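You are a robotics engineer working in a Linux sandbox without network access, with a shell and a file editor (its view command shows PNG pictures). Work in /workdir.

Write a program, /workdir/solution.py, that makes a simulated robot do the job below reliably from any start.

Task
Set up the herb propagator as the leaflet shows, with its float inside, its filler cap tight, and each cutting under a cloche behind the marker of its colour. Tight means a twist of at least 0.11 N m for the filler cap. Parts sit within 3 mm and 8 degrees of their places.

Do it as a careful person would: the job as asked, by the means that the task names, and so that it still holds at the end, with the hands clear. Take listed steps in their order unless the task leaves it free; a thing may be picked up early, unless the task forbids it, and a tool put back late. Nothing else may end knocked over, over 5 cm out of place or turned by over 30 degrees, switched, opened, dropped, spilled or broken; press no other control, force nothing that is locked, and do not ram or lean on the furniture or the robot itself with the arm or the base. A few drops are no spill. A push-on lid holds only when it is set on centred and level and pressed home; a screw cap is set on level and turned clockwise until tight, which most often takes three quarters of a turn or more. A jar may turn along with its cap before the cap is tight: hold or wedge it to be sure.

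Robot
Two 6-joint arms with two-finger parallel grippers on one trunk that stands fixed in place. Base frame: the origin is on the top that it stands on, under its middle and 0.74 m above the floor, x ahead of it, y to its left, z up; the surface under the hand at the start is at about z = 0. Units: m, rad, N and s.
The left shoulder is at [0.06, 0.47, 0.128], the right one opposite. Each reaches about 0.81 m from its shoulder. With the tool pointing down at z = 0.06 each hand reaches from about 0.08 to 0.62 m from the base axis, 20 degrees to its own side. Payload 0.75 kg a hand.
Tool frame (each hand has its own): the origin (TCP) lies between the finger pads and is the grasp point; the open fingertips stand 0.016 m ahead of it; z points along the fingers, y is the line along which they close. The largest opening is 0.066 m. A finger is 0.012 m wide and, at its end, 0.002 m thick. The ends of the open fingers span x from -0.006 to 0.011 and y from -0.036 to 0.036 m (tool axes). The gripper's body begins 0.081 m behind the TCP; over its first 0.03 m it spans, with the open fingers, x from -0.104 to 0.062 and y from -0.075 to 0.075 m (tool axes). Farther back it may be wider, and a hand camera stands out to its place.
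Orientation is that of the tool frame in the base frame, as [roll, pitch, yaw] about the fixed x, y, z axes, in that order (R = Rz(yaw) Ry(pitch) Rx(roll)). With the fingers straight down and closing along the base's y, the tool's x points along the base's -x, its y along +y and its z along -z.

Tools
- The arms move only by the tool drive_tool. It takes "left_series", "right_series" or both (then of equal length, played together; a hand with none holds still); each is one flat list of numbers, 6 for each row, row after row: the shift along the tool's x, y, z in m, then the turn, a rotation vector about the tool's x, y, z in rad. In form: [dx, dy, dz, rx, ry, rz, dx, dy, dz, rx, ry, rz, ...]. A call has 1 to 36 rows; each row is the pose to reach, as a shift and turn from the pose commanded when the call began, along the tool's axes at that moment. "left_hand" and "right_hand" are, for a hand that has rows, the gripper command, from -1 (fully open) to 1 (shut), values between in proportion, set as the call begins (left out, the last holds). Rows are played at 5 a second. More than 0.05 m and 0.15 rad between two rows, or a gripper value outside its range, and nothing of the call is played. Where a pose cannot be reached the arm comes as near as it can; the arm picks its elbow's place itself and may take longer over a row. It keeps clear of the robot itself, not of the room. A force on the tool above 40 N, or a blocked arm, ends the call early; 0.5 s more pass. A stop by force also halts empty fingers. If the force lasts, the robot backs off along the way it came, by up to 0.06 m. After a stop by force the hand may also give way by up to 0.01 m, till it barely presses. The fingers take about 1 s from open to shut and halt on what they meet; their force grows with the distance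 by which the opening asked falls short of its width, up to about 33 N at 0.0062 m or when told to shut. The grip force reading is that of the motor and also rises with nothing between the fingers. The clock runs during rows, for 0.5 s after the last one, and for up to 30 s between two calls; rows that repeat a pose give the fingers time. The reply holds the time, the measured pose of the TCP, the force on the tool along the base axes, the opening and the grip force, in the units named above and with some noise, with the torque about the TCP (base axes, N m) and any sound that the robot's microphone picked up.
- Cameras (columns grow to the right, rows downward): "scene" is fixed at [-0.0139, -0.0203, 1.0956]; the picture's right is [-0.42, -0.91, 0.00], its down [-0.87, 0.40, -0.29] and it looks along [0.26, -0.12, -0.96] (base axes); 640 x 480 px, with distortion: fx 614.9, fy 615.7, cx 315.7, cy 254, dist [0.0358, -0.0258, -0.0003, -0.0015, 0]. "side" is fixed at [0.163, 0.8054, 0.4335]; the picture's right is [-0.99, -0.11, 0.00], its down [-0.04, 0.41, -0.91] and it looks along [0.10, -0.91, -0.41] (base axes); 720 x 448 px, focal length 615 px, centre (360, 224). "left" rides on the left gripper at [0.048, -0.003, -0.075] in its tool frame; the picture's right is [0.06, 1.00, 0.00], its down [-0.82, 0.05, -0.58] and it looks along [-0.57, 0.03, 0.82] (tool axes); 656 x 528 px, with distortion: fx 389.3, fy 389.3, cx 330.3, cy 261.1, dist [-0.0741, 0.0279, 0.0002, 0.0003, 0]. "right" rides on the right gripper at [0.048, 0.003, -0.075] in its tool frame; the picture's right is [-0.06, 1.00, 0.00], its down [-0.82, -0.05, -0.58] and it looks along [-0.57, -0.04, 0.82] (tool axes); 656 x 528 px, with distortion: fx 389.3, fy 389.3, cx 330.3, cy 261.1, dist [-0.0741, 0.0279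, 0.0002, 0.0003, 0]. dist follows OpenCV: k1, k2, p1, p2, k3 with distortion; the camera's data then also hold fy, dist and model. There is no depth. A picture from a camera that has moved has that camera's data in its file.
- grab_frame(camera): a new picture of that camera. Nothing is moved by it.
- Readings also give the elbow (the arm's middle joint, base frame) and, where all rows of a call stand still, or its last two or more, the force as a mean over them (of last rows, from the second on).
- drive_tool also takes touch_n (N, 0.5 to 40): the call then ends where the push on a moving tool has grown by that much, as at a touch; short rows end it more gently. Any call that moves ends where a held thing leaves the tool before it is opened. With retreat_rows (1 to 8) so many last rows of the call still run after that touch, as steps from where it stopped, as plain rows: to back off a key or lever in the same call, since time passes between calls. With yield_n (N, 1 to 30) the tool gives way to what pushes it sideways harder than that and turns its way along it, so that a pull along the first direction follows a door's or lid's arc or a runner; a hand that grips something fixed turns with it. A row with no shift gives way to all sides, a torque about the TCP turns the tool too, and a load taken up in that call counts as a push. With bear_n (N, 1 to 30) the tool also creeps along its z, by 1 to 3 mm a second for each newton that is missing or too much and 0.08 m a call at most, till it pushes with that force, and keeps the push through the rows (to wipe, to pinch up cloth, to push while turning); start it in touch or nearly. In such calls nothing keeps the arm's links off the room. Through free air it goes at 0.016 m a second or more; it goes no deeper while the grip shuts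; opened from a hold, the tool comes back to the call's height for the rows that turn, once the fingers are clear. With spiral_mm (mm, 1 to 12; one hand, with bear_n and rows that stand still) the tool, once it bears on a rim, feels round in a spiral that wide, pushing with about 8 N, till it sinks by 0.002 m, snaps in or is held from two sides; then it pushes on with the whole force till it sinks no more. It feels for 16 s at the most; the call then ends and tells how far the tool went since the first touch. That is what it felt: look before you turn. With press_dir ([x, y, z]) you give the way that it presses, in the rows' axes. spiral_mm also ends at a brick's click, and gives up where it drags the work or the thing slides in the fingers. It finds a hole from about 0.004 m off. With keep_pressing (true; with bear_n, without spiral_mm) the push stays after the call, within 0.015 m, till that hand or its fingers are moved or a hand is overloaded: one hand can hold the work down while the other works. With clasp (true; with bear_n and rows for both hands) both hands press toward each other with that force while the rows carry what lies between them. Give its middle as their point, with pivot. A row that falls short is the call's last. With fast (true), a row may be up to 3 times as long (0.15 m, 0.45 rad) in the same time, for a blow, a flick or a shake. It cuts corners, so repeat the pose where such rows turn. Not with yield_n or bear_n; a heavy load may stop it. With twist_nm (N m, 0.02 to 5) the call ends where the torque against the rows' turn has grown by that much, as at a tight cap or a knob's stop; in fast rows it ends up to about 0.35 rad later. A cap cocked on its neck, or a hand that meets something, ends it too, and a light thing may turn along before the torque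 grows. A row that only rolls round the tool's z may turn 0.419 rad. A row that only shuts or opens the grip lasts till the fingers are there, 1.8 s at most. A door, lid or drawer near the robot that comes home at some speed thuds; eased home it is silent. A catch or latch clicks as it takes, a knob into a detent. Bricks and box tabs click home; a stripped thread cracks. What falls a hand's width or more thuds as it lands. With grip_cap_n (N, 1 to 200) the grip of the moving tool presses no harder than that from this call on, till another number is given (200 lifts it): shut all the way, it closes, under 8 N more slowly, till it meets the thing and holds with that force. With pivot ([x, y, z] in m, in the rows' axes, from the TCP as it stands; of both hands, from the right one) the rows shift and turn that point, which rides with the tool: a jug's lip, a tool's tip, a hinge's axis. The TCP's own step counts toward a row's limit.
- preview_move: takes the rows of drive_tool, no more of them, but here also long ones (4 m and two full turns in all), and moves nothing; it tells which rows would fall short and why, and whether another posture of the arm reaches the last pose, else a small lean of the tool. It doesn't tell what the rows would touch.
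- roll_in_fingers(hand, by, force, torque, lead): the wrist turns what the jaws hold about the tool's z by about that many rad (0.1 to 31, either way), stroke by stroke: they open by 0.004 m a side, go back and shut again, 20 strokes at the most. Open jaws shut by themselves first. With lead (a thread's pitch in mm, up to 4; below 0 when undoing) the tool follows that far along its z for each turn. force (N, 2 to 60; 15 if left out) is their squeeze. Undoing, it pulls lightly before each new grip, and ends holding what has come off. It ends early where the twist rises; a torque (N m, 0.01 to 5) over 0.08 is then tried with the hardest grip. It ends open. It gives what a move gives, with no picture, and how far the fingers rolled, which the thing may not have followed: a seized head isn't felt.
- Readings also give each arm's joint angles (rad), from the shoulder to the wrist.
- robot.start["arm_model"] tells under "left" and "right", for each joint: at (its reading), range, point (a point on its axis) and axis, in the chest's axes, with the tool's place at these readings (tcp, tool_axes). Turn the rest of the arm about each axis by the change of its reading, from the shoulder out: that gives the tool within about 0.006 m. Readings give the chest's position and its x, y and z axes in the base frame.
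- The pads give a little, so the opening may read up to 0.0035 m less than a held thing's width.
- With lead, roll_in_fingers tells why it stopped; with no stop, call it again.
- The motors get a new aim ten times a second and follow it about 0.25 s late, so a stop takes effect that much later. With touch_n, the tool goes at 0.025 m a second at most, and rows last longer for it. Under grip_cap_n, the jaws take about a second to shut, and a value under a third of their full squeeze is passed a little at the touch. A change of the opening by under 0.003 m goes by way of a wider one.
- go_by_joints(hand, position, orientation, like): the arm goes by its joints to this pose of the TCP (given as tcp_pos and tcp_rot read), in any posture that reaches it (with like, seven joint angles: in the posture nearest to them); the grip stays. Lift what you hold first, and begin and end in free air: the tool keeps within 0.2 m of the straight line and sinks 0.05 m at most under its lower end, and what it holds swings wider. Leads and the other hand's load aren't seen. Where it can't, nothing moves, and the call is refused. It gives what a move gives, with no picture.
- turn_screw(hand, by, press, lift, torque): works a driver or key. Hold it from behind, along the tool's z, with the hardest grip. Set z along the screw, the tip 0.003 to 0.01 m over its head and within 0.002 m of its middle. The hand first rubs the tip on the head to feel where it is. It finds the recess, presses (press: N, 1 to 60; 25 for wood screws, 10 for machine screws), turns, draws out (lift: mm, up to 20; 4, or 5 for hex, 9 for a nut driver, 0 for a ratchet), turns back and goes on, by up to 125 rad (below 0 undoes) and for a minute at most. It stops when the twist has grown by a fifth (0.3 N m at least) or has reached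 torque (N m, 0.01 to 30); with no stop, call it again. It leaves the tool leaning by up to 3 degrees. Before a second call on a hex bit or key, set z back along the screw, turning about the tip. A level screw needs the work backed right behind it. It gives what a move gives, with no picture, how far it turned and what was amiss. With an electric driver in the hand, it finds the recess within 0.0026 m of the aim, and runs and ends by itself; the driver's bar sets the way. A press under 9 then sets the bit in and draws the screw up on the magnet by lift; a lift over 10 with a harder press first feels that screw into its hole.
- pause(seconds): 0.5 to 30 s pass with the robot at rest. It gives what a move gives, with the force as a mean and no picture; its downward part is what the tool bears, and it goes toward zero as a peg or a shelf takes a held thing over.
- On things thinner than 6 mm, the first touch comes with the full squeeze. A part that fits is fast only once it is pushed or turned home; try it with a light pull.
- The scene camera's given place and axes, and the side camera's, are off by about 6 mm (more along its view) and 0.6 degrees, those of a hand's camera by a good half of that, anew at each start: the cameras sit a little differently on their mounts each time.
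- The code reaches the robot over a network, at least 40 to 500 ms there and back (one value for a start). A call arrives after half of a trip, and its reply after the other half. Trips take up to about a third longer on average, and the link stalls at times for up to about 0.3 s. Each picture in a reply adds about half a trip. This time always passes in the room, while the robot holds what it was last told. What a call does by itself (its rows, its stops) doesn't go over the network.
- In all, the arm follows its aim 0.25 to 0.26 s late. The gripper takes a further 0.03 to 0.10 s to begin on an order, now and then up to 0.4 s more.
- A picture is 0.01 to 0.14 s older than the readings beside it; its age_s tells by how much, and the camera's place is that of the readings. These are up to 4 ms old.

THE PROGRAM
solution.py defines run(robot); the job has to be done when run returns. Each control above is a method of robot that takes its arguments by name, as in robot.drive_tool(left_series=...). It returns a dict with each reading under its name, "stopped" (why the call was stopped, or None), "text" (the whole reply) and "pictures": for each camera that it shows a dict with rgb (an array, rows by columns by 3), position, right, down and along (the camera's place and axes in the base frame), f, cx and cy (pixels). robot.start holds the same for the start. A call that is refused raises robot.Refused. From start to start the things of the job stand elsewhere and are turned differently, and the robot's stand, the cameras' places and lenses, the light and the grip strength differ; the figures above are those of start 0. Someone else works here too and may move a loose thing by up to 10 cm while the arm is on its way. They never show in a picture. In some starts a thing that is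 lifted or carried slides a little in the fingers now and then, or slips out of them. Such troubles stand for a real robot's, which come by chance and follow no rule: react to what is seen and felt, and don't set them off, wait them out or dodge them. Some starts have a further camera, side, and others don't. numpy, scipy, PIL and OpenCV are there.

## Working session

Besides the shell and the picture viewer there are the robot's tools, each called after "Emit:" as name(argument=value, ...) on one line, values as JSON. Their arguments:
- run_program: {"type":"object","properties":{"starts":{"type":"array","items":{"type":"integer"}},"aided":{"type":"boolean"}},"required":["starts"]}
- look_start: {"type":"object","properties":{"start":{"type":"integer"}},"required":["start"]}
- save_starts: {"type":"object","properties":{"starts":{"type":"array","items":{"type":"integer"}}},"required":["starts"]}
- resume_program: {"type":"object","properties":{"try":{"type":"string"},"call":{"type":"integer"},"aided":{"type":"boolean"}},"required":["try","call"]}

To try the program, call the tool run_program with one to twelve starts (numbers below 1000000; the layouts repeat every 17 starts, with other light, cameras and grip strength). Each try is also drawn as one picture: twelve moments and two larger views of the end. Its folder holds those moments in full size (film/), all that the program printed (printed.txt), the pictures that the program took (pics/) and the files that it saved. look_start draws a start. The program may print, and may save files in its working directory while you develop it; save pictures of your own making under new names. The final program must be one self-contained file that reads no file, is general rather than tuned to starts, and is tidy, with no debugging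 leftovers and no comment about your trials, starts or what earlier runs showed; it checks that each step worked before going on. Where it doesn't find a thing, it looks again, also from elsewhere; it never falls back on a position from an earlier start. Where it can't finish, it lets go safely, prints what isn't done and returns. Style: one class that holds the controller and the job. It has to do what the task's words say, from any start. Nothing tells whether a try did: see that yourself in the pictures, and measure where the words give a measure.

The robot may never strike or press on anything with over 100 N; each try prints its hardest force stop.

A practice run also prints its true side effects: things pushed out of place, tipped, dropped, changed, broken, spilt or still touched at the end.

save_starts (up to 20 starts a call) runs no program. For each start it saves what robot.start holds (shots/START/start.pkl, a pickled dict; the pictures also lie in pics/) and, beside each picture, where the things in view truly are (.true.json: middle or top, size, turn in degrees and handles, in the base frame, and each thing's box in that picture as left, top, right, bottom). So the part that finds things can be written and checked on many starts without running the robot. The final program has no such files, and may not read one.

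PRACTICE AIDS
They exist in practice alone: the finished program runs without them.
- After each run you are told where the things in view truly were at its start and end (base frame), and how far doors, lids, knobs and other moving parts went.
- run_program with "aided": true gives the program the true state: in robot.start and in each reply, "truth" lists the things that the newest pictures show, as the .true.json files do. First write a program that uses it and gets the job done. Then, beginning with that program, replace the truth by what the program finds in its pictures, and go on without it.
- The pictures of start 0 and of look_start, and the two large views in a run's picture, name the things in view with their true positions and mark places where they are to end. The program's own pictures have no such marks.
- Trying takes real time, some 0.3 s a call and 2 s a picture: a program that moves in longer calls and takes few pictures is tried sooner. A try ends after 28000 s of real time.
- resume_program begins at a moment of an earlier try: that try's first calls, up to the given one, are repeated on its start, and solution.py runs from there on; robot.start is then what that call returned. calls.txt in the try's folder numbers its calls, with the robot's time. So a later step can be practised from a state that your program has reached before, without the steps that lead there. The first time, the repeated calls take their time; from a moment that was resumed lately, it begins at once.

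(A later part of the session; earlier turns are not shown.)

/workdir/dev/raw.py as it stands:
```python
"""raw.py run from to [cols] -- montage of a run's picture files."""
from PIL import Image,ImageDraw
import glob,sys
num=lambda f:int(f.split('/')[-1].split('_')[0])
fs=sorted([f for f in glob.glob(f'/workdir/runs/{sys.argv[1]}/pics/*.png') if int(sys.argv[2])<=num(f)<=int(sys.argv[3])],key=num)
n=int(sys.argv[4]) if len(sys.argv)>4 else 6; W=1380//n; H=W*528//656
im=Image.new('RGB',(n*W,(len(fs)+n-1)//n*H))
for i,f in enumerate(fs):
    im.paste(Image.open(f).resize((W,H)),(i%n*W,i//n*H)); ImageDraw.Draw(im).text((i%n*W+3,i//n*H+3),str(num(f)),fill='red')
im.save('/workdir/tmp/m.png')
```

```bash
cd /workdir; cat src/f_motion.py; cat dev/t_mark.py; cat dev/t_plan.py
```

```text
    # ------------------------------------------------------------ moving

    def call(self, control, **arguments):
        reply = getattr(self.robot, control)(**arguments)
        for arm in self.arms:
            self.read_arm(arm, reply)
        return reply

    @staticmethod
    def joints_for(arm, tool):
        return inverse(arm.side, invert(arm.holder.pose) @ tool) - arm.offsets

    def command_anew(self, arm, joints):
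        """Sends the arm to an absolute pose, from which later rows can be counted."""
        tool = forward(arm.side, joints)
        self.call("go_by_joints", hand=arm.name, position=tool[:3, 3].tolist(),
                  orientation=Rotation.from_matrix(tool[:3, :3]).as_euler("xyz").tolist(),
                  like=np.insert(joints, 2, 0).tolist())
        arm.command = joints

    def relax(self):
        """Commands both arms to where they are, which ends any strain and makes their commands known."""
        for arm in self.arms:
            with contextlib.suppress(self.robot.Refused):
                self.command_anew(arm, arm.joints - joint_loads(arm.joints)[0])

    def play(self, arm, commands, opening=None, **options):
        """Plays a path through joint commands; if it is cut short, tells why."""
        rows = []
        for first, last in zip([arm.command, *commands], commands):
            tools = [forward(arm.side, joints) for joints in np.linspace(first, last, 9)]
            pace = max(max(norm(step[:3]) / 0.04, norm(step[3:]) / 0.13) for step in map(between, tools, tools[1:]))
            rows += list(np.linspace(first, last, int(8 * pace) + 2)[1:])
        if opening is not None:
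            options[f"{arm.name}_hand"] = float(np.clip(1 - 2 * opening / FULL_OPENING, -1, 1))
        for start in range(0, len(rows), ROWS):
            origin, batch = forward(arm.side, arm.command), rows[start:start + ROWS]
            series = np.ravel([between(origin, forward(arm.side, row)) for row in batch]).tolist()
            reply = self.call("drive_tool", **{f"{arm.name}_series": series}, **options)
            arm.command = batch[-1]
            if reply["stopped"] or "out of reach" in reply["text"]:
                arm.command = arm.joints
                self.relax()
                return reply["stopped"] or "out of reach"
        return None

    def drive(self, arm, commands, opening=None, **options):
        if reason := self.play(arm, commands, opening, **options):
            raise RuntimeError(f"the {arm.name} arm's move was cut short ({reason.split(';')[0]})")
        if self.has_dropped(arm):
            raise RuntimeError(f"the {arm.load.name} slipped out of the fingers")

    @staticmethod
    def has_dropped(arm):
        return arm.load is not None and arm.opening < 0.6 * arm.grasp

    def ensure_reach(self, arm, *tools):
        origin = forward(arm.side, arm.command)
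        rows = [between(origin, forward(arm.side, self.joints_for(arm, tool))) for tool in tools]
        if "fall short" in self.robot.preview_move(**{f"{arm.name}_series": np.ravel(rows).tolist()})["text"]:
            raise RuntimeError(f"the {arm.name} arm would fall short")

    def set_fingers(self, arm, opening, **options):
        self.drive(arm, [arm.command], opening, **options)

    def step(self, arm, tool):
        """A short straight move that leads each joint by its sag and its friction."""
        wanted = self.joints_for(arm, tool)
        if joint_room(wanted) < -0.03:
            raise RuntimeError(f"the {arm.name} arm is at the end of its reach")
        sag, friction = joint_loads(wanted)
        change, strain = wanted - arm.joints, arm.command + joint_loads(arm.joints)[0] - arm.joints
        lead = np.sign(change) * np.clip(np.sign(change) * strain, 0.8 * friction, 1.5 * friction + 0.003)
        command = np.where(np.abs(change) > 0.0005, wanted + lead - sag, arm.command)
        start = self.where(arm)
        way = between(start, tool)
        between_ends = np.linspace(0, 1, int(norm(way[:3]) / 0.015) + 2)[1:]
        self.drive(arm, [self.joints_for(arm, start @ from_twist(way * part_)) + command - wanted
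                         for part_ in between_ends])

    def settle(self, arm, tool, tolerance=0.6 * MM):
        """Corrects the hand's pose. Its height, in which the joints stick most, matters least."""
        point = arm.load.pose[:3, 3] if arm.load else FINGERTIP * MM * Z
        for _ in range(5):
            miss = (carry(self.where(arm), point) - carry(tool, point)) * (1, 1, 0.25)
            skew = norm(between(self.where(arm), tool)[3:])
            if np.hypot(norm(miss), 0.05 * skew) < tolerance or arm.force[2] > FIRM_TOUCH:
                return
            self.step(arm, tool)

    def obstacles(self, arm, without=()):
        return np.vstack([carry(pose, shape.skin) for shape, pose in self.bodies(None, [arm, arm.load, *without])])

    @staticmethod
    def clearance(arm, joints, opening, obstacles, load=None):
        """How near the hand, the forearm and a load come to the table or the obstacles."""
        _, wrist, tool = arm.holder.pose @ arm_frames(arm.side, joints + arm.offsets)
        near = obstacles[(np.abs(obstacles - wrist[:3, 3]) < (0.4 if load else 0.3)).all(1)]
        points = carry(invert(tool), near)
        close = points[(np.abs(points - (-0.02, 0, -0.1)) < (0.12, 0.11, 0.16)).all(1)]
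        folded = np.c_[close[:, 0], np.abs(close[:, 1]) - opening / 2, close[:, 2]]
        gaps = [distance_to(FINGER, folded), distance_to(HAND_BODY, close) - 3 * MM,
                distance_to(LINK.solids, carry(invert(wrist), near)) - 8 * MM,
                carry(tool, HAND_CORNERS)[:, 2].min() - 11 * MM, body_room(forward(arm.side, joints)) / 2 + 0.01]
        if load:
            gaps.append(distance_to([load.box], carry(invert(load.pose), points)))
        return min(gaps)

    def travel(self, arm, end, opening=None):
        """Swings the arm to a posture, over all that is in the way."""
        start, obstacles = arm.joints, self.obstacles(arm)
        widest = max(arm.opening, opening or 0)
        ends = [(forward(arm.side, joints)[:3, 3], self.clearance(arm, joints, widest, obstacles, arm.load))
                for joints in (start, end)]

        def margin(joints):
            at = forward(arm.side, joints)[:3, 3]
            needed = min(0.025, *[gap - 2 * MM + 0.25 * norm(at - point) for point, gap in ends])
            return self.clearance(arm, joints, widest, obstacles, arm.load) - needed

        routes = []
        for rise in (0, 0.1, 0.2, 0.35, 0.55):
            lift = rise * np.array([0, -1, 0, 0, 0, 0])
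            route = [start, start + lift, end + lift, end] if rise else [start, end]
            worst = min(margin(joints) for first, last in zip(route, route[1:])
                        for joints in np.linspace(first, last, int(np.abs(last - first) @ JOINT_LEVERS / 0.025) + 2))
            routes.append((worst, route))
            if worst >= 0:
                break
        worst, route = max(routes, key=first_of)
        if worst < -0.015:
            raise RuntimeError(f"the {arm.name} arm finds no clear way")
        sag, friction = joint_loads(end)
        heading = np.where(end != route[-2], end - route[-2], end - start)
        command = end - sag + np.clip(3 * heading, -0.8 * friction, 0.8 * friction)
        self.drive(arm, [joints - joint_loads(joints)[0] for joints in route[1:-1]] + [command] * 2, opening)

    def park(self, *arms):
        for arm in arms:
            if np.abs(arm.joints - arm.home)[:3].max() > 0.1:
                self.travel(arm, arm.home)

    def other(self, arm):
        return self.arms[arm is self.arms[0]]

    def vantage(self, arm, point, distance, thing, slant):
        """A pose of the tool whose camera sees a point from a side that hasn't been tried lately, or None."""
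        choices = []
        for yaw, lean in itertools.product(np.arange(0, 360, 20) * DEG, np.arange(-60, 46, 15) * DEG):
            tool = turn("z", yaw) @ turn("y", np.pi + lean)
            sight = tool[:3, :3] @ SIGHT_LINE
            eye = point - distance * sight
            tool[:3, 3] = eye - tool[:3, :3] @ arm.camera.pose[:3, 3]
            joints = self.joints_for(arm, tool)
            if joint_room(joints) > 0.1:
                stale = sum(np.exp(-(norm(tool[:3, 3] - old[:3, 3]) / distance) ** 2 * 4
                                   - norm(between(tool, old)[3:]) ** 2) for old in self.vantages[-4:])
                effort = 0.25 * np.abs(joints - arm.joints).max() + 0.3 * abs(lean)
                choices.append((2 * stale + effort + 1.5 * abs(angle_between(sight, -Z) - slant), tool, joints))
        obstacles, best = self.obstacles(arm), (np.inf, None)
        for cost, tool, joints in sorted(choices, key=first_of):
            if cost < best[0] and self.clearance(arm, joints, FULL_OPENING, obstacles, arm.load) > 0.025:
                cost += 3 * self.obscurity(thing, tool @ arm.camera.pose, arm) if thing else 0
                best = min(best, (cost, tool), key=first_of)
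        return best[1]

    def inspect(self, point, distance, chosen, thing=None, slant=20 * DEG):
        """Looks at a point with the chosen arm's camera or, where that can't get there, with the other one."""
        for arm, stretch in itertools.product((chosen, self.other(chosen)), (1, 1.4)):
            self.park(self.other(arm))
            tool = self.vantage(arm, point, stretch * distance, thing, slant)
            if tool is not None:
                self.vantages.append(tool)
                self.travel(arm, self.joints_for(arm, tool), None if arm.load else FULL_OPENING)
                return self.look(arm.camera, thing)
        return Record(shows=lambda _: False)

    def obscurity(self, thing, camera, arm):
        """How much of a thing is hidden from a camera at a pose, or is seen edge-on."""
        seen = invert(camera) @ self.where(thing)
        points = carry(seen, thing.shape.skin[::len(thing.shape.skin) // 60])
        depth = cast([(shape, invert(camera) @ pose) for shape, pose in self.bodies(None, [thing, arm])],
                     spots_of(points))[0]
        return np.mean(depth < points[:, 2] - 2 * MM) + edge_on(thing, invert(seen)[:3, 3]) / 2

"""t_mark.py -- plans for the markers with the propagator at many poses; and for a dropped marker."""
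from t_plan import *
def built(n,x,y,yaw):
    g=world(n); g.assume(g.trough,None,shift(x,y)@turn('z',yaw*DEG),MM,.01)
    for kind in ORDER[:-1]:
        for t in g.all_of(kind):
            s,seats=g.seats(t); g.assume(t,s,seats[-1][0],MM,.01); t.installed=t.found=True
    g.tray=g.fixtures[-2][1]; g.face_markers()
    return g
def one(a):
    g=built(*a[:4]); t0=time.time()
    if len(a)>4:
        for t in g.all_of('marker'):
            s,seats=g.seats(t); g.assume(t,s,seats[0][0],MM,.01); t.installed=True
        t=g.all_of('marker')[a[4]]; t.installed=False; g.assume(t,None,shift(.3,-.3)@turn('z',a[3]*5*DEG)@t.rests[1].pose,MM,.01)
    out=simulate(g)
    return f'{a} {time.time()-t0:.0f}s '+' '.join(out).replace('mar:',' ')
if __name__=='__main__':
    with mp.Pool(2) as p:
        for x in p.imap(one,eval(sys.argv[1])): print(x,flush=True)
from tools import *
import multiprocessing as mp, os
def world(n):
    f=f'/workdir/tmp/world{n}.pkl'
    run=[r for r in SURVEYS if r.endswith(f'start{n}')][0]; r=Replay(run); g=Gardener(r)
    if not os.path.exists(f):
        keep={}
        for cam in r.frames(g):
            g.look(cam)
            for i,t in enumerate(g.things):
                if t.found: keep[i]=g.where(t)
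        pickle.dump(keep,open(f,'wb')); g=Gardener(r)
    for i,P in pickle.load(open(f,'rb')).items():
        t=g.things[i]; g.assume(t,None,P,MM,.01); t.found=t.confirmed=True
    for i,e in errors(g,truth_start(n)).items():
        if norm(e[0])<.02: g.things[i].pose=shift(*-e[0])@g.things[i].pose
    for a in g.arms: g.set_joints(a,a.home)
    g.tray=[g.note_board(b) for b in BOARDS][0]; g.face_markers(); g.trough.installed=True
    return g
def simulate(g):
    out=[]
    for kind in ('float','deck','cap','pot','cutting','cloche','marker'):
        for _ in range(7):
            W=[t for t in g.all_of(kind) if not t.installed]
            if not W: break
            try: p=g.plan(g.foremost(W))
            except RuntimeError as e:
                t=g.foremost(W)[0]; out.append(f'!!{t.name}'); s,seats=g.seats(t); g.assume(t,s,seats[0][0],MM,.01); t.installed=True; continue
            out.append(f"{p.thing.name[:2] if p.thing.colour else ''}{kind[:3]}:{p.arm.name[0]}{p.hold.key[0] or ''}/{p.hold.key[1]}={p.cost:.1f}{'' if p.final else '>T'}")
            g.assume(p.thing,p.support,invert(g.where(p.support))@p.goal,MM,.01); p.thing.installed=p.final; p.thing.carried=True
    return out
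def one(n):
    g=world(n); t0=time.time(); out=simulate(g)
    return f'{n} {time.time()-t0:.0f}s '+' '.join(o for o in out if '!' in o or '>' in o or float(o.split('=')[1])>1.0)
if __name__=='__main__':
    with mp.Pool(2) as p:
        for x in p.imap(one,[int(a) for a in sys.argv[1:]] or [int(r.split('start')[1]) for r in SURVEYS]): print(x,flush=True)
```

```bash
cd /workdir; tail -130 runs/047_start1009/calls.txt | cut -c1-150; ls runs/047_start1009/pics | tail -4
```

```text
824 995.8 s drive_tool
825 996.8 s drive_tool
826 997.5 s drive_tool
827 998.3 s drive_tool
828 999.7 s drive_tool
829 999.8 s grab_frame
830 1005.8 s drive_tool
831 1005.9 s grab_frame
832 1006.9 s go_by_joints
833 1007.7 s go_by_joints
834 1012.5 s drive_tool
835 1012.5 s preview_move
836 1012.6 s grab_frame
837 1013.9 s drive_tool
838 1013.9 s grab_frame
839 1014.8 s drive_tool
840 1015.6 s drive_tool
841 1016.4 s drive_tool
842 1017.1 s drive_tool
843 1017.9 s drive_tool
844 1019.3 s drive_tool
845 1020.0 s drive_tool
846 1020.8 s drive_tool
847 1021.8 s drive_tool
848 1021.8 s grab_frame
849 1024.8 s drive_tool
850 1025.5 s go_by_joints
851 1026.3 s go_by_joints
852 1027.1 s go_by_joints
853 1027.8 s go_by_joints
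854 1030.1 s drive_tool
855 1030.1 s grab_frame
856 1037.0 s drive_tool
857 1037.1 s grab_frame
858 1059.1 s go_by_joints
859 1059.9 s go_by_joints
860 1063.5 s drive_tool
861 1063.5 s grab_frame
862 1087.5 s go_by_joints
863 1088.2 s go_by_joints
864 1091.9 s drive_tool
865 1091.9 s grab_frame
866 1117.2 s go_by_joints
867 1118.0 s go_by_joints
868 1121.3 s drive_tool
869 1121.3 s grab_frame
870 1141.0 s go_by_joints
871 1141.7 s go_by_joints
872 1145.0 s drive_tool
873 1145.1 s grab_frame
874 1164.2 s go_by_joints
875 1164.9 s go_by_joints
876 1171.5 s drive_tool
877 1171.5 s grab_frame
878 1191.4 s go_by_joints
879 1192.2 s go_by_joints
880 1195.2 s drive_tool
881 1195.3 s grab_frame
882 1218.2 s go_by_joints
883 1219.0 s go_by_joints
884 1222.7 s drive_tool
885 1222.7 s grab_frame
886 1248.7 s go_by_joints
887 1249.5 s go_by_joints
888 1252.5 s drive_tool
889 1252.5 s grab_frame
890 1273.2 s go_by_joints
891 1274.0 s go_by_joints
892 1276.5 s drive_tool
893 1276.5 s grab_frame
894 1296.7 s go_by_joints
895 1297.4 s go_by_joints
896 1305.3 s drive_tool
897 1306.5 s drive_tool
898 1306.6 s grab_frame
899 1329.2 s go_by_joints
900 1330.0 s go_by_joints
901 1333.4 s drive_tool
902 1333.5 s grab_frame
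903 1356.4 s go_by_joints
904 1357.2 s go_by_joints
905 1360.2 s drive_tool
906 1360.3 s grab_frame
907 1384.3 s go_by_joints
908 1385.1 s go_by_joints
909 1388.7 s drive_tool
910 1388.8 s grab_frame
911 1408.5 s go_by_joints
912 1409.3 s go_by_joints
913 1411.8 s drive_tool
914 1411.8 s grab_frame
915 1431.8 s go_by_joints
916 1432.6 s go_by_joints
917 1440.5 s drive_tool
918 1441.6 s drive_tool
919 1441.7 s grab_frame
920 1464.3 s go_by_joints
921 1465.1 s go_by_joints
922 1468.1 s drive_tool
923 1468.2 s grab_frame
924 1491.3 s go_by_joints
925 1492.1 s go_by_joints
926 1495.7 s drive_tool
927 1495.8 s grab_frame
928 1519.3 s go_by_joints
929 1520.1 s go_by_joints
930 1523.7 s drive_tool
931 1523.8 s grab_frame
932 1548.3 s go_by_joints
933 1549.0 s go_by_joints
934 1551.5 s drive_tool
935 1551.6 s grab_frame
936 1570.3 s go_by_joints
937 1571.1 s go_by_joints
938 1579.0 s drive_tool
939 1580.1 s drive_tool
940 1580.2 s grab_frame
941 1602.6 s go_by_joints
942 1603.4 s go_by_joints
943 1606.4 s drive_tool
944 1606.5 s grab_frame
945 1630.2 s go_by_joints
946 1631.0 s go_by_joints
947 1634.6 s drive_tool
948 1634.7 s grab_frame
949 1657.8 s go_by_joints
950 1658.5 s go_by_joints
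951 1662.2 s drive_tool
952 1662.2 s grab_frame
953 1685.6 s drive_tool
991_right.json
991_right.png
995_right.json
995_right.png
```

```bash
cd /workdir; ls runs/047_start1009/pics/*.png | sed 's/.*\///' | sort -n | tail -55 | tr '\n' ' '; sed -n 770,826p runs/047_start1009/calls.txt | tr '\n' ';'
```

```text
739_left.png 748_left.png 755_left.png 757_left.png 763_right.png 767_right.png 778_right.png 782_right.png 785_right.png 792_right.png 802_left.png 805_left.png 807_left.png 817_left.png 821_left.png 826_left.png 833_left.png 839_left.png 841_left.png 847_right.png 852_right.png 863_right.png 866_right.png 869_right.png 876_right.png 882_right.png 884_right.png 889_right.png 891_right.png 901_right.png 908_right.png 911_right.png 915_right.png 920_right.png 924_right.png 928_right.png 933_right.png 937_right.png 941_right.png 946_right.png 950_right.png 955_right.png 960_right.png 964_right.png 968_right.png 973_right.png 978_right.png 982_right.png 987_right.png 991_right.png 995_right.png 1001_right.png 1005_right.png 1009_right.png 1014_right.png 770 939.0 s drive_tool;771 939.8 s drive_tool;772 940.6 s drive_tool;773 941.4 s drive_tool;774 941.4 s grab_frame;775 942.4 s drive_tool;776 943.1 s drive_tool;777 943.9 s drive_tool;778 944.7 s drive_tool;779 945.5 s drive_tool;780 946.4 s drive_tool;781 946.5 s grab_frame;782 947.5 s drive_tool;783 948.6 s drive_tool;784 949.4 s drive_tool;785 950.2 s drive_tool;786 951.5 s drive_tool;787 951.6 s grab_frame;788 953.3 s drive_tool;789 953.3 s grab_frame;790 954.3 s go_by_joints;791 955.2 s go_by_joints;792 962.1 s drive_tool;793 968.1 s drive_tool;794 968.1 s preview_move;795 968.2 s grab_frame;796 969.5 s drive_tool;797 970.3 s drive_tool;798 971.1 s drive_tool;799 971.9 s drive_tool;800 971.9 s grab_frame;801 972.8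 s drive_tool;802 973.6 s drive_tool;803 974.5 s drive_tool;804 975.3 s drive_tool;805 976.1 s drive_tool;806 977.2 s drive_tool;807 978.0 s drive_tool;808 978.8 s drive_tool;809 979.8 s drive_tool;810 979.9 s grab_frame;811 987.3 s drive_tool;812 987.5 s preview_move;813 987.5 s grab_frame;814 988.8 s drive_tool;815 989.5 s drive_tool;816 989.6 s grab_frame;817 990.6 s drive_tool;818 991.4 s drive_tool;819 992.1 s drive_tool;820 992.9 s drive_tool;821 993.7 s drive_tool;822 994.5 s drive_tool;823 994.5 s grab_frame;824 995.8 s drive_tool;825 996.8 s drive_tool;826 997.5 s drive_tool;
```

```bash
cd /workdir/dev; python raw.py 047_start1009 863 928 4
```

```text
(no output)
```

View /workdir/tmp/m.png

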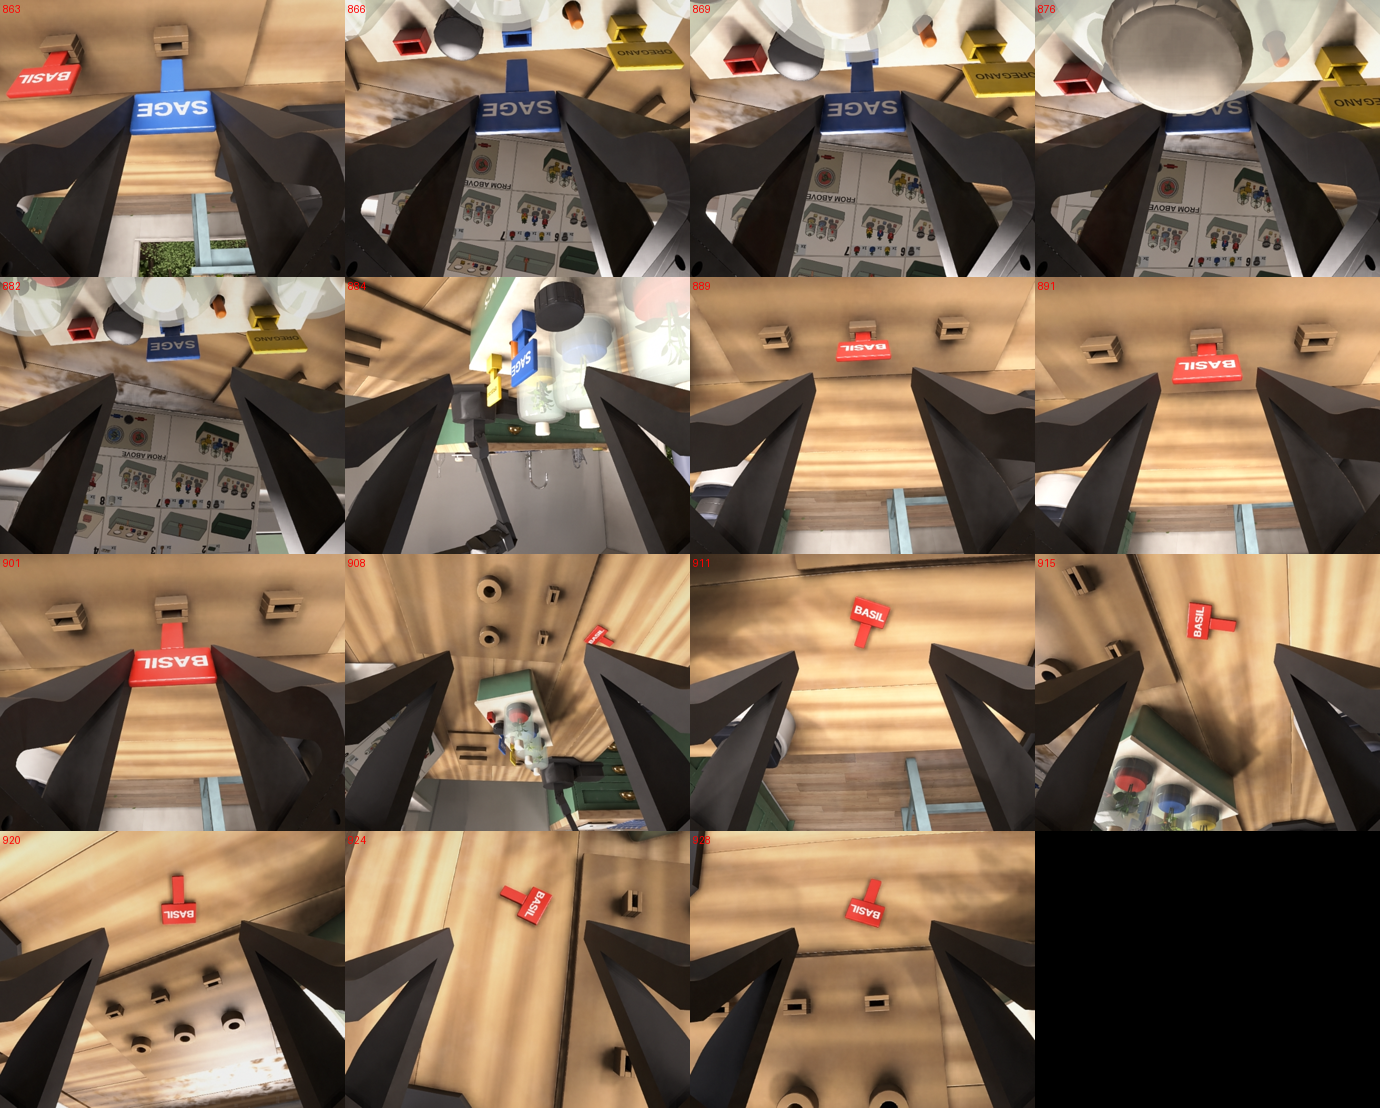

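```bash
cd /workdir/dev; cat tools.py | head -80; cat ../src/a_geometry.py | sed -n 1,140p
```

```text
import sys,pickle,json,glob,time,cv2,numpy as np
sys.path.insert(0,'/workdir/dev')
import os,importlib.util
if os.environ.get('PROG'):
    _s=importlib.util.spec_from_file_location('prog',f"/workdir/runs/{os.environ['PROG']}/prog_used.py"); sys.modules['prog']=importlib.util.module_from_spec(_s); _s.loader.exec_module(sys.modules['prog'])
import prog
from prog import *
from mont import mont
np.set_printoptions(precision=3,suppress=True,linewidth=170)
NAMES={'stoneware trough':'trough','level float':'float','pot deck':'deck','net pot':'pot','basil cutting':'red cutting','sage cutting':'blue cutting','oregano cutting':'yellow cutting',
 'basil marker':'red marker','sage marker':'blue marker','oregano marker':'yellow marker','cloche':'cloche','filler cap':'cap'}
def truth_of(layout):
    out=[]
    for n in (layout%17,layout%17+17):
        for f in glob.glob(f'/workdir/shots/{n}/pics/*.true.json'):
            for x in json.load(open(f))['things']:
                if not any(o['name']==x['name'] and norm(np.subtract(o['centre'],x['centre']))<0.03 for o in out): out.append(x)
    return out
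def truth_start(n):
    out=[]
    for f in glob.glob(f'/workdir/shots/{n}/pics/*.true.json'):
        for x in json.load(open(f))['things']:
            if not any(o['name']==x['name'] and norm(np.subtract(o['centre'],x['centre']))<0.03 for o in out): out.append(x)
    return out
def errors(g,truth):
    res={}
    for i,t in enumerate(g.things):
        if not t.found: continue
        c=[x for x in truth if NAMES.get(x['name'])==t.name]
        if c:
            x=min(c,key=lambda x:norm(g.middle(t)-x['centre'])); P=g.where(t)
            res[i]=(g.middle(t)-x['centre']-(P[:3,2]*.0035 if t.kind=='deck' else 0), np.degrees(angle_between(P[:3,2],Z))-x['tilt'], (np.degrees(np.arctan2(P[1,0],P[0,0]))-x['yaw']+180)%360-180)
    return res
def overlay(g,view,scale=2,rgb=None):
    im=np.ascontiguousarray((view.rgb if rgb is None else rgb)[:,:,::-1].astype(np.uint8)); im=cv2.resize(im,None,fx=scale,fy=scale,interpolation=cv2.INTER_CUBIC)
    for t in g.things:
        if not t.found: continue
        pose=g.relative(view.camera,t)[0]
        if carry(pose,t.shape.middle)[2]<0.02: continue
        e=visible_edges(view,t.shape,pose,g.bodies(view.camera,[t]))
        col=(0,255,0) if any(t is s for s in getattr(view,'seen',[])) else (255,0,255)
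        for p in pixels(view,e.spots): cv2.circle(im,tuple(int(round(v)) for v in (p+.5)*scale-.5),1,col,-1)
    return im
def load_log(run):
    run=run if run.startswith('/') else f'/workdir/runs/{run}'
    L=pickle.load(open(run+'/log.pkl','rb'))
    files=[f for f in sorted(glob.glob(run+'/pics/*.png'),key=lambda f:int(f.split('/')[-1].split('_')[0])) if not f.split('/')[-1].startswith('000_')]
    k=0
    for e in L:
        for c,p in e['r']['pictures'].items():
            if e['name']=='start': p['file']=f'{run}/pics/000_{c}.png'
            else: p['file']=files[k] if k<len(files) else None; k+=1
    return L
def origin(run):
    import os
    f=f'/workdir/runs/{run}/resumed'
    return origin(open(f).read().split('/')[3]) if os.path.exists(f) else run
def with_rgb(r):
    return {**r,'pictures':{c:{**p,'rgb':cv2.imread(p['file'])[:,:,::-1]} for c,p in r['pictures'].items()}}
class Replay:
    def __init__(s,run): s.L=load_log(run); s.start=with_rgb(load_log(origin(run))[0]['r'])
    def grab_frame(s,camera): return with_rgb(s.cur['r'])
    def frames(s,g):
        for e in s.L[1:]:
            if e['name']=='grab_frame':
                s.cur=e; c=e['kw']['camera']
                yield g.scene if c=='scene' else g.arms[c=='right'].camera
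            elif 'left_tcp_pos' in e['r']:
                for a in g.arms: g.read_arm(a,e['r'])
SURVEYS=['009_start0']+[f'010_start{n}' for n in (1,2,3,5,7,8,10,11,12,13,15,16)]
def fit_picture(view,fit,size=500,pad=15):
    seen=carry(fit.pose,fit.edges.points); P=pixels(view,spots_of(seen))
    lo=np.maximum(P.min(0)-pad,0).astype(int); hi=np.minimum(P.max(0)+pad,view.size).astype(int); k=size/(hi-lo).max()
    im=cv2.resize(np.ascontiguousarray(view.rgb[lo[1]:hi[1],lo[0]:hi[0],::-1]).astype(np.uint8),None,fx=k,fy=k,interpolation=cv2.INTER_CUBIC)
    for p,m in zip(P,fit.matched): cv2.circle(im,tuple(int(round(v)) for v in (p-lo+.5)*k-.5),1,(255,255,0) if m else (255,0,255),-1)
    cv2.putText(im,f'{fit.share:.2f} s{fit.surprise:.0f} e{fit.edges.exposed:.2f}',(3,14),0,0.5,(0,0,255),1)
    return im
class Spy(Gardener):
    def measure(s,view,thing,*a,**k):
        f=super().measure(view,thing,*a,**k)
"""Sets up the herb propagator: float, deck, filler cap, net pots, cuttings, cloches, markers.

Every part has a shape model whose outline is fitted to the pictures. One Kalman filter keeps the
parts' poses together with the errors of the arms and cameras, so each look also calibrates the
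robot. Grasps and paths are planned against these models, and each part is measured in its place
before the next one is fetched. Shapes are given in millimetres, all else in metres and radians.
"""
import collections
import contextlib
import functools
import itertools
import operator
from types import SimpleNamespace as Record

import cv2
import numpy as np
from scipy.linalg import block_diag
from scipy.spatial import ConvexHull, cKDTree
from scipy.spatial.transform import Rotation

MM = 0.001
DEG = np.pi / 180
Y, Z = np.eye(3)[1:]
norm = np.linalg.norm
first_of, cost_of = operator.itemgetter(0), operator.attrgetter("cost")


# ---------------------------------------------------------------- poses

def shift(x=0.0, y=0.0, z=0.0):
    pose = np.eye(4)
    pose[:3, 3] = x, y, z
    return pose


def turn(axis, angle):
    i, j = {"x": (1, 2), "y": (2, 0), "z": (0, 1)}[axis]
    pose = np.eye(4)
    pose[i, i] = pose[j, j] = np.cos(angle)
    pose[j, i] = np.sin(angle)
    pose[i, j] = -pose[j, i]
    return pose


def invert(pose):
    result = np.eye(4)
    result[:3, :3] = pose[:3, :3].T
    result[:3, 3] = -pose[:3, 3] @ pose[:3, :3]
    return result


def carry(pose, points):
    return points @ pose[:3, :3].T + pose[:3, 3]


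def from_twist(twist):
    pose = shift(*twist[:3])
    pose[:3, :3] = cv2.Rodrigues(np.array(twist[3:], float))[0]
    return pose


def between(first, second):
    """The shift and rotation vector that lead from one pose to another, in the first one's axes."""
    step = invert(first) @ second
    return np.r_[step[:3, 3], Rotation.from_matrix(step[:3, :3]).as_rotvec()]


def adjoint(pose):
    result = np.kron(np.eye(2), pose[:3, :3])
    result[:3, 3:] = np.cross(pose[:3, 3], pose[:3, :3].T).T
    return result


def unit(vectors):
    return vectors / np.maximum(norm(vectors, axis=-1, keepdims=True), 1e-12)


def angle_between(first, second):
    return np.arccos(np.clip(unit(first) @ unit(second), -1, 1))


def ramp(value, zero, one):
    return np.clip((value - zero) / (one - zero), 0, 1)


# ---------------------------------------------------------------- arm

UPPER_ARM, FOREARM, HAND_LENGTH, ELBOW_CRANK = 0.30585, 0.3, 0.1997, 0.19595
JOINT_LOW = np.array([-2.9, -1.7, 0.42, -2.9, 0.3, -2.95])
JOINT_HIGH = np.array([2.9, 1.17, 3.0, 2.9, 2.15, 2.95])
HAND_BALLS = np.array([(15, 31, 6, 9), (15, -31, 6, 9), (-2, 18, -55, 53), (-2, -18, -55, 53), (18, 0, 21, 5),
                       (-8, 0, -107, 67), (-81, 0, -80, 19), (-6, 0, -176, 57)]) * MM
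JOINT_LEVERS = np.array([0.5, 0.5, 0.35, 0.15, 0.15, 0.1])
JOINT_DOUBT = np.array([8, 8, 8, 35, 35, 35]) * 1e-3
JOINT_DRIFT = np.array([0.2, 0.2, 0.2, 0.6, 0.6, 0.6]) * 1e-3
ROLL = np.eye(6)[5]
FULL_OPENING = 0.066
FINGERTIP = 16
PADS = shift(z=0.01)
HAND_CAMERA = np.array([0.048, 0, -0.075])


def shoulder(side):
    return np.array([0.06, 0.47 * side, 0.128])


def arm_frames(side, joints):
    """Poses of the elbow, the wrist and the tool."""
    waist = shift(*shoulder(side)) @ turn("z", -side * joints[0])
    elbow = waist @ turn("y", joints[1] + ELBOW_CRANK) @ shift(z=UPPER_ARM)
    wrist = elbow @ turn("y", joints[2] - ELBOW_CRANK) @ shift(z=FOREARM)
    hand = wrist @ turn("z", -side * joints[3]) @ turn("y", joints[4]) @ turn("z", -side * joints[5])
    return elbow, wrist, hand @ shift(z=HAND_LENGTH)


def forward(side, joints):
    return arm_frames(side, joints)[2]


def inverse(side, tool):
    """Joint angles for a tool pose; out of reach, those of the stretched arm."""
    wrist = tool[:3, 3] - tool[:3, 2] * HAND_LENGTH - shoulder(side)
    heading = np.arctan2(wrist[1], wrist[0])
    cosine = (wrist @ wrist - UPPER_ARM ** 2 - FOREARM ** 2) / (2 * UPPER_ARM * FOREARM)
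    bend = np.arccos(max(-1.0, min(1.0, cosine)))
    lean = (np.arctan2(np.hypot(*wrist[:2]), wrist[2])
            - np.arctan2(FOREARM * np.sin(bend), UPPER_ARM + FOREARM * np.cos(bend)))
    rest = (turn("z", heading) @ turn("y", lean + bend))[:3, :3].T @ tool[:3, :3]
    return np.array([-side * heading, lean - ELBOW_CRANK, bend + ELBOW_CRANK,
                     -side * np.arctan2(rest[1, 2], rest[0, 2]), np.arccos(min(1.0, rest[2, 2])),
                     -side * np.arctan2(rest[2, 1], -rest[2, 0])])


def joint_room(joints):
    """How far the joints are from a limit, or from folding the hand's bracket onto the forearm."""
    folding = JOINT_HIGH[4] - 0.45 * ramp(abs(joints[5]), 1.6, 2.4) - joints[4]
    return min((joints - JOINT_LOW).min(), (JOINT_HIGH - joints).min(), folding)


def body_room(tool):
```

Emit:
save_starts(starts=[1009,1014])

```text
shots/1009: start.pkl, pics/000_scene.true.json, pics/000_right.true.json, pics/000_left.true.json, pics/000_side.true.json
shots/1014: start.pkl, pics/000_scene.true.json, pics/000_right.true.json, pics/000_left.true.json, pics/000_side.true.json
```

```bash
cd /workdir/dev; sed -n 140,175p ../src/a_geometry.py; cat ../src/e_filter.py
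```

```text
def body_room(tool):
    """Roughly how far the hand is from where the robot stops it so as not to meet its own feet or mast."""
    (x, y, z), radii = carry(tool, HAND_BALLS[:, :3]).T, HAND_BALLS[:, 3]
    foot = norm([np.maximum(x - 0.061, 0), np.abs(y) - 0.47, z - 0.014], axis=0) - 0.12
    mast = norm([x + 0.026, y, np.maximum(z - 0.119, 0)], axis=0) - 0.045
    return (np.minimum(foot, mast) - radii).min()


def joint_loads(joints):
    """By how much each joint sags, and by how much its friction keeps it short of its command."""
    elbow = 3.09 * np.sin(joints[1] + joints[2])
    upper = 5.83 * np.sin(joints[1] + ELBOW_CRANK) + elbow
    return (np.array([0, 2.9 * upper, 2.6 * elbow, 0, 0, 0]) * 1e-3,
            np.array([3.2, 4 + 1.5 * abs(upper), 8.5, 3.5, 4.5, 3.5]) * 1e-3)


# ---------------------------------------------------------------- solids

def ring(centre, radius, count):
    """Points on a level circle and their tangents."""
    angles = (np.arange(count) + 0.5) * 2 * np.pi / count
    spokes = np.c_[np.cos(angles), np.sin(angles), np.zeros(count)]
    return centre + radius * spokes, np.cross(Z, spokes)


def stroke(start, end, pitch):
    """Points on a straight edge and their tangents."""
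    count = int(norm(end - start) / pitch + 0.2)
    parts = (np.arange(count)[:, None] + 0.5) / max(count, 1)
    return start + (end - start) * parts, np.tile(unit(end - start), (count, 1))


def joined(curves):
    return tuple(np.vstack(column) for column in zip(*curves))


class Gardener:
    """The controller and the job. A step that fails raises RuntimeError and is tried anew."""

    def __init__(self, robot):
        self.robot = robot
        self.nodes, self.covariance = [], np.zeros((0, 0))
        self.arms = [self.add_arm("left", 1), self.add_arm("right", -1)]
        self.scene = self.add_camera("scene", None, [0.006, 0.006, 0.012, 0.01, 0.01, 0.01])
        self.things = [self.add_node(thing, np.eye(4), None, np.zeros(6)) for thing in make_kit()]
        for thing in self.things:
            thing.found = thing.confirmed = thing.carried = thing.judged = thing.installed = False
            thing.placings, thing.hold = 0, None
        self.trough, self.deck, self.cap = (self.all_of(kind)[0] for kind in ("trough", "deck", "cap"))
        self.fixtures = [(shape, np.eye(4)) for shape in FIXTURES]
        self.boards, self.tray = np.zeros((0, 3)), np.eye(4)
        self.vantages, self.failed_stances, self.cap_turned = [], [], 0.0
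        self.prepared = self.cap_tight = self.checked = False

    def all_of(self, kind):
        return [thing for thing in self.things if thing.kind == kind]

    # ------------------------------------------------------------ the filter

    def add_node(self, node, pose, holder, spreads):
        """Enters something whose pose, relative to its holder, the filter is to keep."""
        node.pose, node.holder, node.slopes = pose, holder, np.eye(6)
        node.slot = slice(6 * len(self.nodes), 6 * len(self.nodes) + 6)
        self.nodes.append(node)
        self.covariance = block_diag(self.covariance, np.diag(np.square(spreads)))
        return node

    def add_camera(self, name, arm, spreads):
        picture = self.robot.start["pictures"][name]
        mount = invert(self.where(arm)) @ pose_of(picture)
        return self.add_node(Record(name=name, tints=[tint_of(picture)]), mount, arm, spreads)

    def add_arm(self, name, side):
        base = self.add_node(Record(), np.eye(4), None, [0.002] * 3 + [0.004] * 3)
        arm = Record(name=name, side=side, offsets=np.zeros(6), load=None, gauged=False, engaged=False)
        self.add_node(arm, None, base, JOINT_DOUBT)
        self.read_arm(arm, self.robot.start)
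        arm.camera = self.add_camera(name, arm, [0.0035] * 3 + [0.006] * 3)
        arm.home = inverse(side, shift(0.3, 0.55 * side, 0.25) @ turn("y", np.pi))
        return arm

    def read_arm(self, arm, reply):
        tool = shift(*reply[f"{arm.name}_tcp_pos"])
        tool[:3, :3] = Rotation.from_euler("xyz", reply[f"{arm.name}_tcp_rot"]).as_matrix()
        arm.opening, arm.force = reply[f"{arm.name}_width"], np.array(reply[f"{arm.name}_force"])
        self.set_joints(arm, inverse(arm.side, tool))

    @staticmethod
    def set_joints(arm, joints):
        arm.joints, true = joints, joints + arm.offsets
        arm.pose = forward(arm.side, true)
        arm.slopes = np.transpose([between(arm.pose, forward(arm.side, true + 1e-5 * e)) for e in np.eye(6)]) / 1e-5

    def locate(self, node):
        """A node's pose in the room, and how it changes with the filter's state."""
        if node is None:
            return np.eye(4), np.zeros((6, len(self.covariance)))
        pose, slopes = self.locate(node.holder)
        slopes = adjoint(invert(node.pose)) @ slopes
        slopes[:, node.slot] += node.slopes
        return pose @ node.pose, slopes

    def where(self, node):
        return np.eye(4) if node is None else self.where(node.holder) @ node.pose

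    def middle(self, thing):
        return carry(self.where(thing), thing.shape.middle)

    def relative(self, origin, node):
        (first, first_slopes), (second, second_slopes) = self.locate(origin), self.locate(node)
        pose = invert(first) @ second
        return pose, second_slopes - adjoint(invert(pose)) @ first_slopes

    def learn(self, slopes, information, evidence, noise):
        """The Kalman update for a measurement in information form that has further noise on top."""
        discount = np.linalg.inv(np.eye(6) + information @ (noise + slopes @ self.covariance @ slopes.T))
        gain = self.covariance @ slopes.T @ discount
        change = gain @ evidence
        self.covariance -= gain @ information @ slopes @ self.covariance
        self.covariance = (self.covariance + self.covariance.T) / 2
        for node in self.nodes:
            if hasattr(node, "offsets"):
                node.offsets = node.offsets + change[node.slot]
                self.set_joints(node, node.joints)
            else:
                node.pose = node.pose @ from_twist(change[node.slot])

    def loosen(self, thing, shifts, turns):
        self.covariance[thing.slot, thing.slot] += looseness(thing, self.where(thing), shifts, turns)

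    def hand_over(self, thing, holder):
        """From now on the thing moves with this holder."""
        passage = np.eye(len(self.covariance))
        thing.pose, passage[thing.slot] = self.relative(holder, thing)
        thing.holder = holder
        self.covariance = passage @ self.covariance @ passage.T

    def assume(self, thing, holder, pose, shifts, turns):
        thing.holder, thing.pose = holder, pose
        self.covariance[thing.slot] = self.covariance[:, thing.slot] = 0
        self.loosen(thing, shifts, turns)

    # ------------------------------------------------------------ seeing

    def bodies(self, origin=None, without=()):
        """The shapes of all that is known to be in the room, with their poses as seen from a node."""
        found = [(thing.shape, self.where(thing)) for thing in self.things
                 if thing.found and not any(thing is other for other in without)] + self.fixtures
        for arm in self.arms:
            if not any(arm is other for other in without):
                elbow, wrist, tool = arm.holder.pose @ arm_frames(arm.side, arm.joints + arm.offsets)
                found += [(LINK, elbow), (LINK, wrist), (HAND, tool), (fingers(round(arm.opening * 1e4)), tool)]
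        inward = invert(self.where(origin))
        return [(shape, inward @ pose) for shape, pose in found]

    def take_picture(self, camera, subject):
        picture = self.robot.grab_frame(camera=camera.name)["pictures"][camera.name]
        camera.tints.append(tint_of(picture))
        view = view_of(picture, np.median(camera.tints, axis=0))
        view.camera, view.subject, view.crisp, view.seen = camera, subject, 1 if camera.holder else 0.45, []
        view.glimpse = 0.4 if camera.holder and not camera.holder.gauged else 0.12
        view.shows = lambda thing: any(thing is other for other in view.seen)
        return view

    def look(self, camera, subject=None):
        """Takes a picture, measures the things in it and searches it for the missing ones."""
        view = self.take_picture(camera, subject)
        if camera.holder:
            self.covariance[camera.holder.slot, camera.holder.slot] += np.diag(JOINT_DRIFT ** 2)
            self.gauge_fingers(view, camera.holder)
        for thing in self.things:
            near = subject and norm((self.middle(thing) - self.middle(subject))[:2]) < 0.02
            wanted = near or not thing.installed or not thing.holder
            if thing.found and wanted and (thing.confirmed or thing.bulky):
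                self.track(view, thing)
        for thing in self.things:
            if thing.found and not thing.confirmed and not thing.bulky and camera.holder:
                self.confirm(view, thing)
        for thing in self.things:
            if not thing.found:
                self.adopt(view, thing, self.search(view, thing))
        return view

    def gauge_fingers(self, view, arm):
        """Learns from the open fingers where the camera sits on the hand, while that is still unknown."""
        expected, slopes = self.relative(arm.camera, arm)
        spread = slopes @ self.covariance @ slopes.T
        if spread[1, 1] > MM ** 2:
            fit = fit_outline(view, fingers(round(arm.opening * 1e4)), expected, spread, [])
            if fit and fit.share > 0.8:
                self.learn(slopes, fit.information, fit.evidence, fit_noise(view, fit, 0.3 * MM))

    def measure(self, view, thing, extra=0.0, guess=None):
        """Fits a thing's outline where the filter, with this much extra covariance, allows it to be."""
        expected, slopes = self.relative(view.camera, thing)
        spread = slopes @ self.covariance @ slopes.T + extra + 1e-10 * np.eye(6)
        middle = carry(expected, thing.shape.middle)
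        if angle_between(middle, Z) > np.arctan(0.5 * norm(view.size) / view.f) + thing.shape.radius / norm(middle):
            return None
        shape = thing.potted if thing.kind == "cutting" and thing.holder and self.misfit(thing) < 1 else thing.shape
        fit = fit_outline(view, shape, expected, spread, self.bodies(view.camera, [thing]), guess)
        if fit is None or fit.edges.exposed < view.glimpse:
            return None
        fit.slopes, fit.good = slopes, fit.share > min(thing.crisp, view.crisp) and fit.surprise < 25
        fit.plain = fit.edges.exposed > 0.55 and middle[2] < 0.5
        return fit

    def track(self, view, thing, guess=None):
        """Updates a known thing from the picture; doubts it if it should show plainly and doesn't."""
        if not thing.installed and not thing.bulky:
            self.loosen(thing, 0.3 * MM, 0.003)
        first = fit = self.measure(view, thing, guess=guess)
        if fit and thing is self.trough and thing.well_votes < WELL_VOTES:
            first = fit = self.find_well(view, fit)
        if fit and (fit.edges.exposed > 0.3 or thing.hold):
            fit = self.hunt(view, thing, fit)
        if fit and fit.good:
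            self.learn(fit.slopes, fit.information, fit.evidence, fit_noise(view, fit, thing.flaw))
            view.seen.append(thing)
            thing.confirmed |= fit.plain and thing.bulky or fit.share > 0.7 and thing.holder is not None
        elif first and first.plain and thing.holder is None:
            thing.confirmed, thing.found = False, thing.confirmed or not thing.bulky

    def mishaps(self, thing, fit, closely):
        """What could explain a poor fit: the thing has slid or swung in the fingers, or been nudged or tipped.

        Gives poses, each with the shifts and turns by which it may be off and with how unlikely it is.
        """
        if thing.hold and fit.share < (0.85 if thing.kind == "marker" else 0.65):
            for drop in np.array([1.5, 4, 6.5]) * MM:
                yield thing.pose @ shift(*-drop * self.where(thing)[2, :3]), ([0.5 * MM, 0.5 * MM, 1.5 * MM], 0.01), 0
        if thing.hold and fit.share < max(0.6, thing.crisp):
            for swing in np.r_[-8:0, 1:9] * (3 if thing.bulky else 12) * DEG:
                yield PADS @ turn("y", swing) @ invert(PADS) @ thing.pose, (4 * MM, 0.1), 0.2
        fussy = thing.kind == "marker" and (fit.edges.exposed > 0.85 or not thing.holder)
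        if fit.good and fit.share >= closely * (0.9 if fussy else 0.65):
            return
        nudge = 4 * MM, np.array([1, 1, not thing.round]) * min(0.15, 0.006 / thing.shape.radius)
        if thing.bulky and (thing.installed or thing is self.trough):
            nudge = [8 * MM, 8 * MM, 0], 0.1 * Z
        if thing.kind == "marker" and thing.holder is self.deck:
            nudge = 2 * MM, np.array([0.04, 0, 0])
        most = closely * (2 + thing.round)
        for steps in itertools.product(*[range(-most, most + 1) if free else [0] for free in nudge[1]]):
            if np.abs(steps).sum() <= most:
                tipped = from_twist(np.r_[thing.shape.middle, 2 * nudge[1] * steps]) @ shift(*-thing.shape.middle)
                yield thing.pose @ tipped, nudge, 0.06 * (bool(thing.hold) + any(steps) + np.abs(steps).sum())

    def hunt(self, view, thing, fit):
        """Takes on a mishap if the thing fits the picture clearly better that way; gives the best fit."""
        given, enough = thing.pose, min(0.3, 0.8 * fit.edges.exposed)
        trials = [(fit.share + 0.1 if fit.good else 0, fit, given, (0, 0))]
        for thing.pose, nudge, doubt in list(self.mishaps(thing, fit, thing is view.subject)):
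            rival = self.measure(view, thing, looseness(thing, self.where(thing), *nudge))
            if rival and rival.good and (doubt < 0.1 or rival.share > 0.7 and rival.edges.exposed > enough):
                doubt += 0.3 * max(fit.edges.exposed - rival.edges.exposed, 0) + 0.005 * rival.surprise
                trials.append((rival.share - doubt, rival, thing.pose, nudge))
        _, best, thing.pose, nudge = max(trials, key=first_of)
        self.loosen(thing, *nudge)
        return best

    def find_well(self, view, fit):
        """Turns the trough's model half round if the pictures show the well at its other end."""
        trough, turned = self.trough, fit.pose @ turn("z", np.pi)
        rival = snap_outline(view, trough.shape, turned, turned, 1e6 * np.eye(6), self.bodies(view.camera, [trough]), 3)
        for sign, one in ((1, fit), (-1, rival or fit)):
            trough.well_votes += sign * np.sum(one.matched[one.edges.points[:, 2] < 0.03] - 0.35)
        if trough.well_votes >= 0:
            return fit
        trough.well_votes *= -1
        self.assume(trough, None, trough.pose @ turn("z", np.pi), [0.02, 0.02, 0.0003], [0.001, 0.001, 0.1])
        return self.measure(view, trough, guess=turned)

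    def search(self, view, thing, spots=None):
        """Searches the picture for a thing on the table or, if it has been carried, on the propagator."""
        eye, others = self.where(view.camera), self.bodies(view.camera, [thing])
        rests = [rest for rest in thing.rests if self.prepared or rest.rarity < RARE]
        finds = [recognise(view, eye, thing, rests, others, spots)]
        if thing.carried:
            floor = DECK_TOP - (thing.rests[0].pose[2, 3] if thing.bulky else 4 * MM)
            find = recognise(view, eye, thing, rests, others, spots, floor)
            if find and (np.abs(between(self.where(self.trough), find.pose)[:2]) < self.trough.box.hull[-1, :2]).all():
                finds.append(find)
        return max(filter(None, finds), key=lambda find: find.score, default=None)

    def confirm(self, view, thing):
        """Searches afresh where a doubtful thing is thought to be; it is confirmed if nothing fits better."""
        if thing.holder:
            self.track(view, thing)
        expected, others = self.relative(view.camera, thing)[0], self.bodies(view.camera, [thing])
        middle = carry(expected, thing.shape.middle)
        exposed = visible_edges(view, thing.shape, expected, others).exposed
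        if thing.confirmed or not 0.05 < middle[2] < 0.5 or exposed < (0.35 if thing is view.subject else 0.55):
            return
        fit, find = self.measure(view, thing), self.search(view, thing, [spots_of(middle)])
        borne_out = fit and fit.share > max(0.85, find.fit.share + 0.08 if find else 0)
        if find:
            cosines = np.diag(find.fit.pose[:3, :3].T @ expected[:3, :3])
            apart = norm(np.cross(middle, unit(carry(find.fit.pose, thing.shape.middle))))
            borne_out = borne_out or apart < 0.02 and cosines[2] > 0.95 and (thing.round or abs(cosines[0]) > 0.95)
        if borne_out:
            self.track(view, thing)
            thing.confirmed = view.shows(thing)
        if not thing.confirmed and exposed > 0.55:
            self.adopt(view, thing, find)

    def adopt(self, view, thing, find):
        thing.found, thing.confirmed, thing.well_votes = find is not None, False, 0
        if find:
            wobble = find.rest.wobble
            self.assume(thing, None, find.pose, [0.03, 0.03, min(0.005, 0.3 * wobble)], [wobble, wobble, 0.2])
            self.track(view, thing, find.fit.pose)
```

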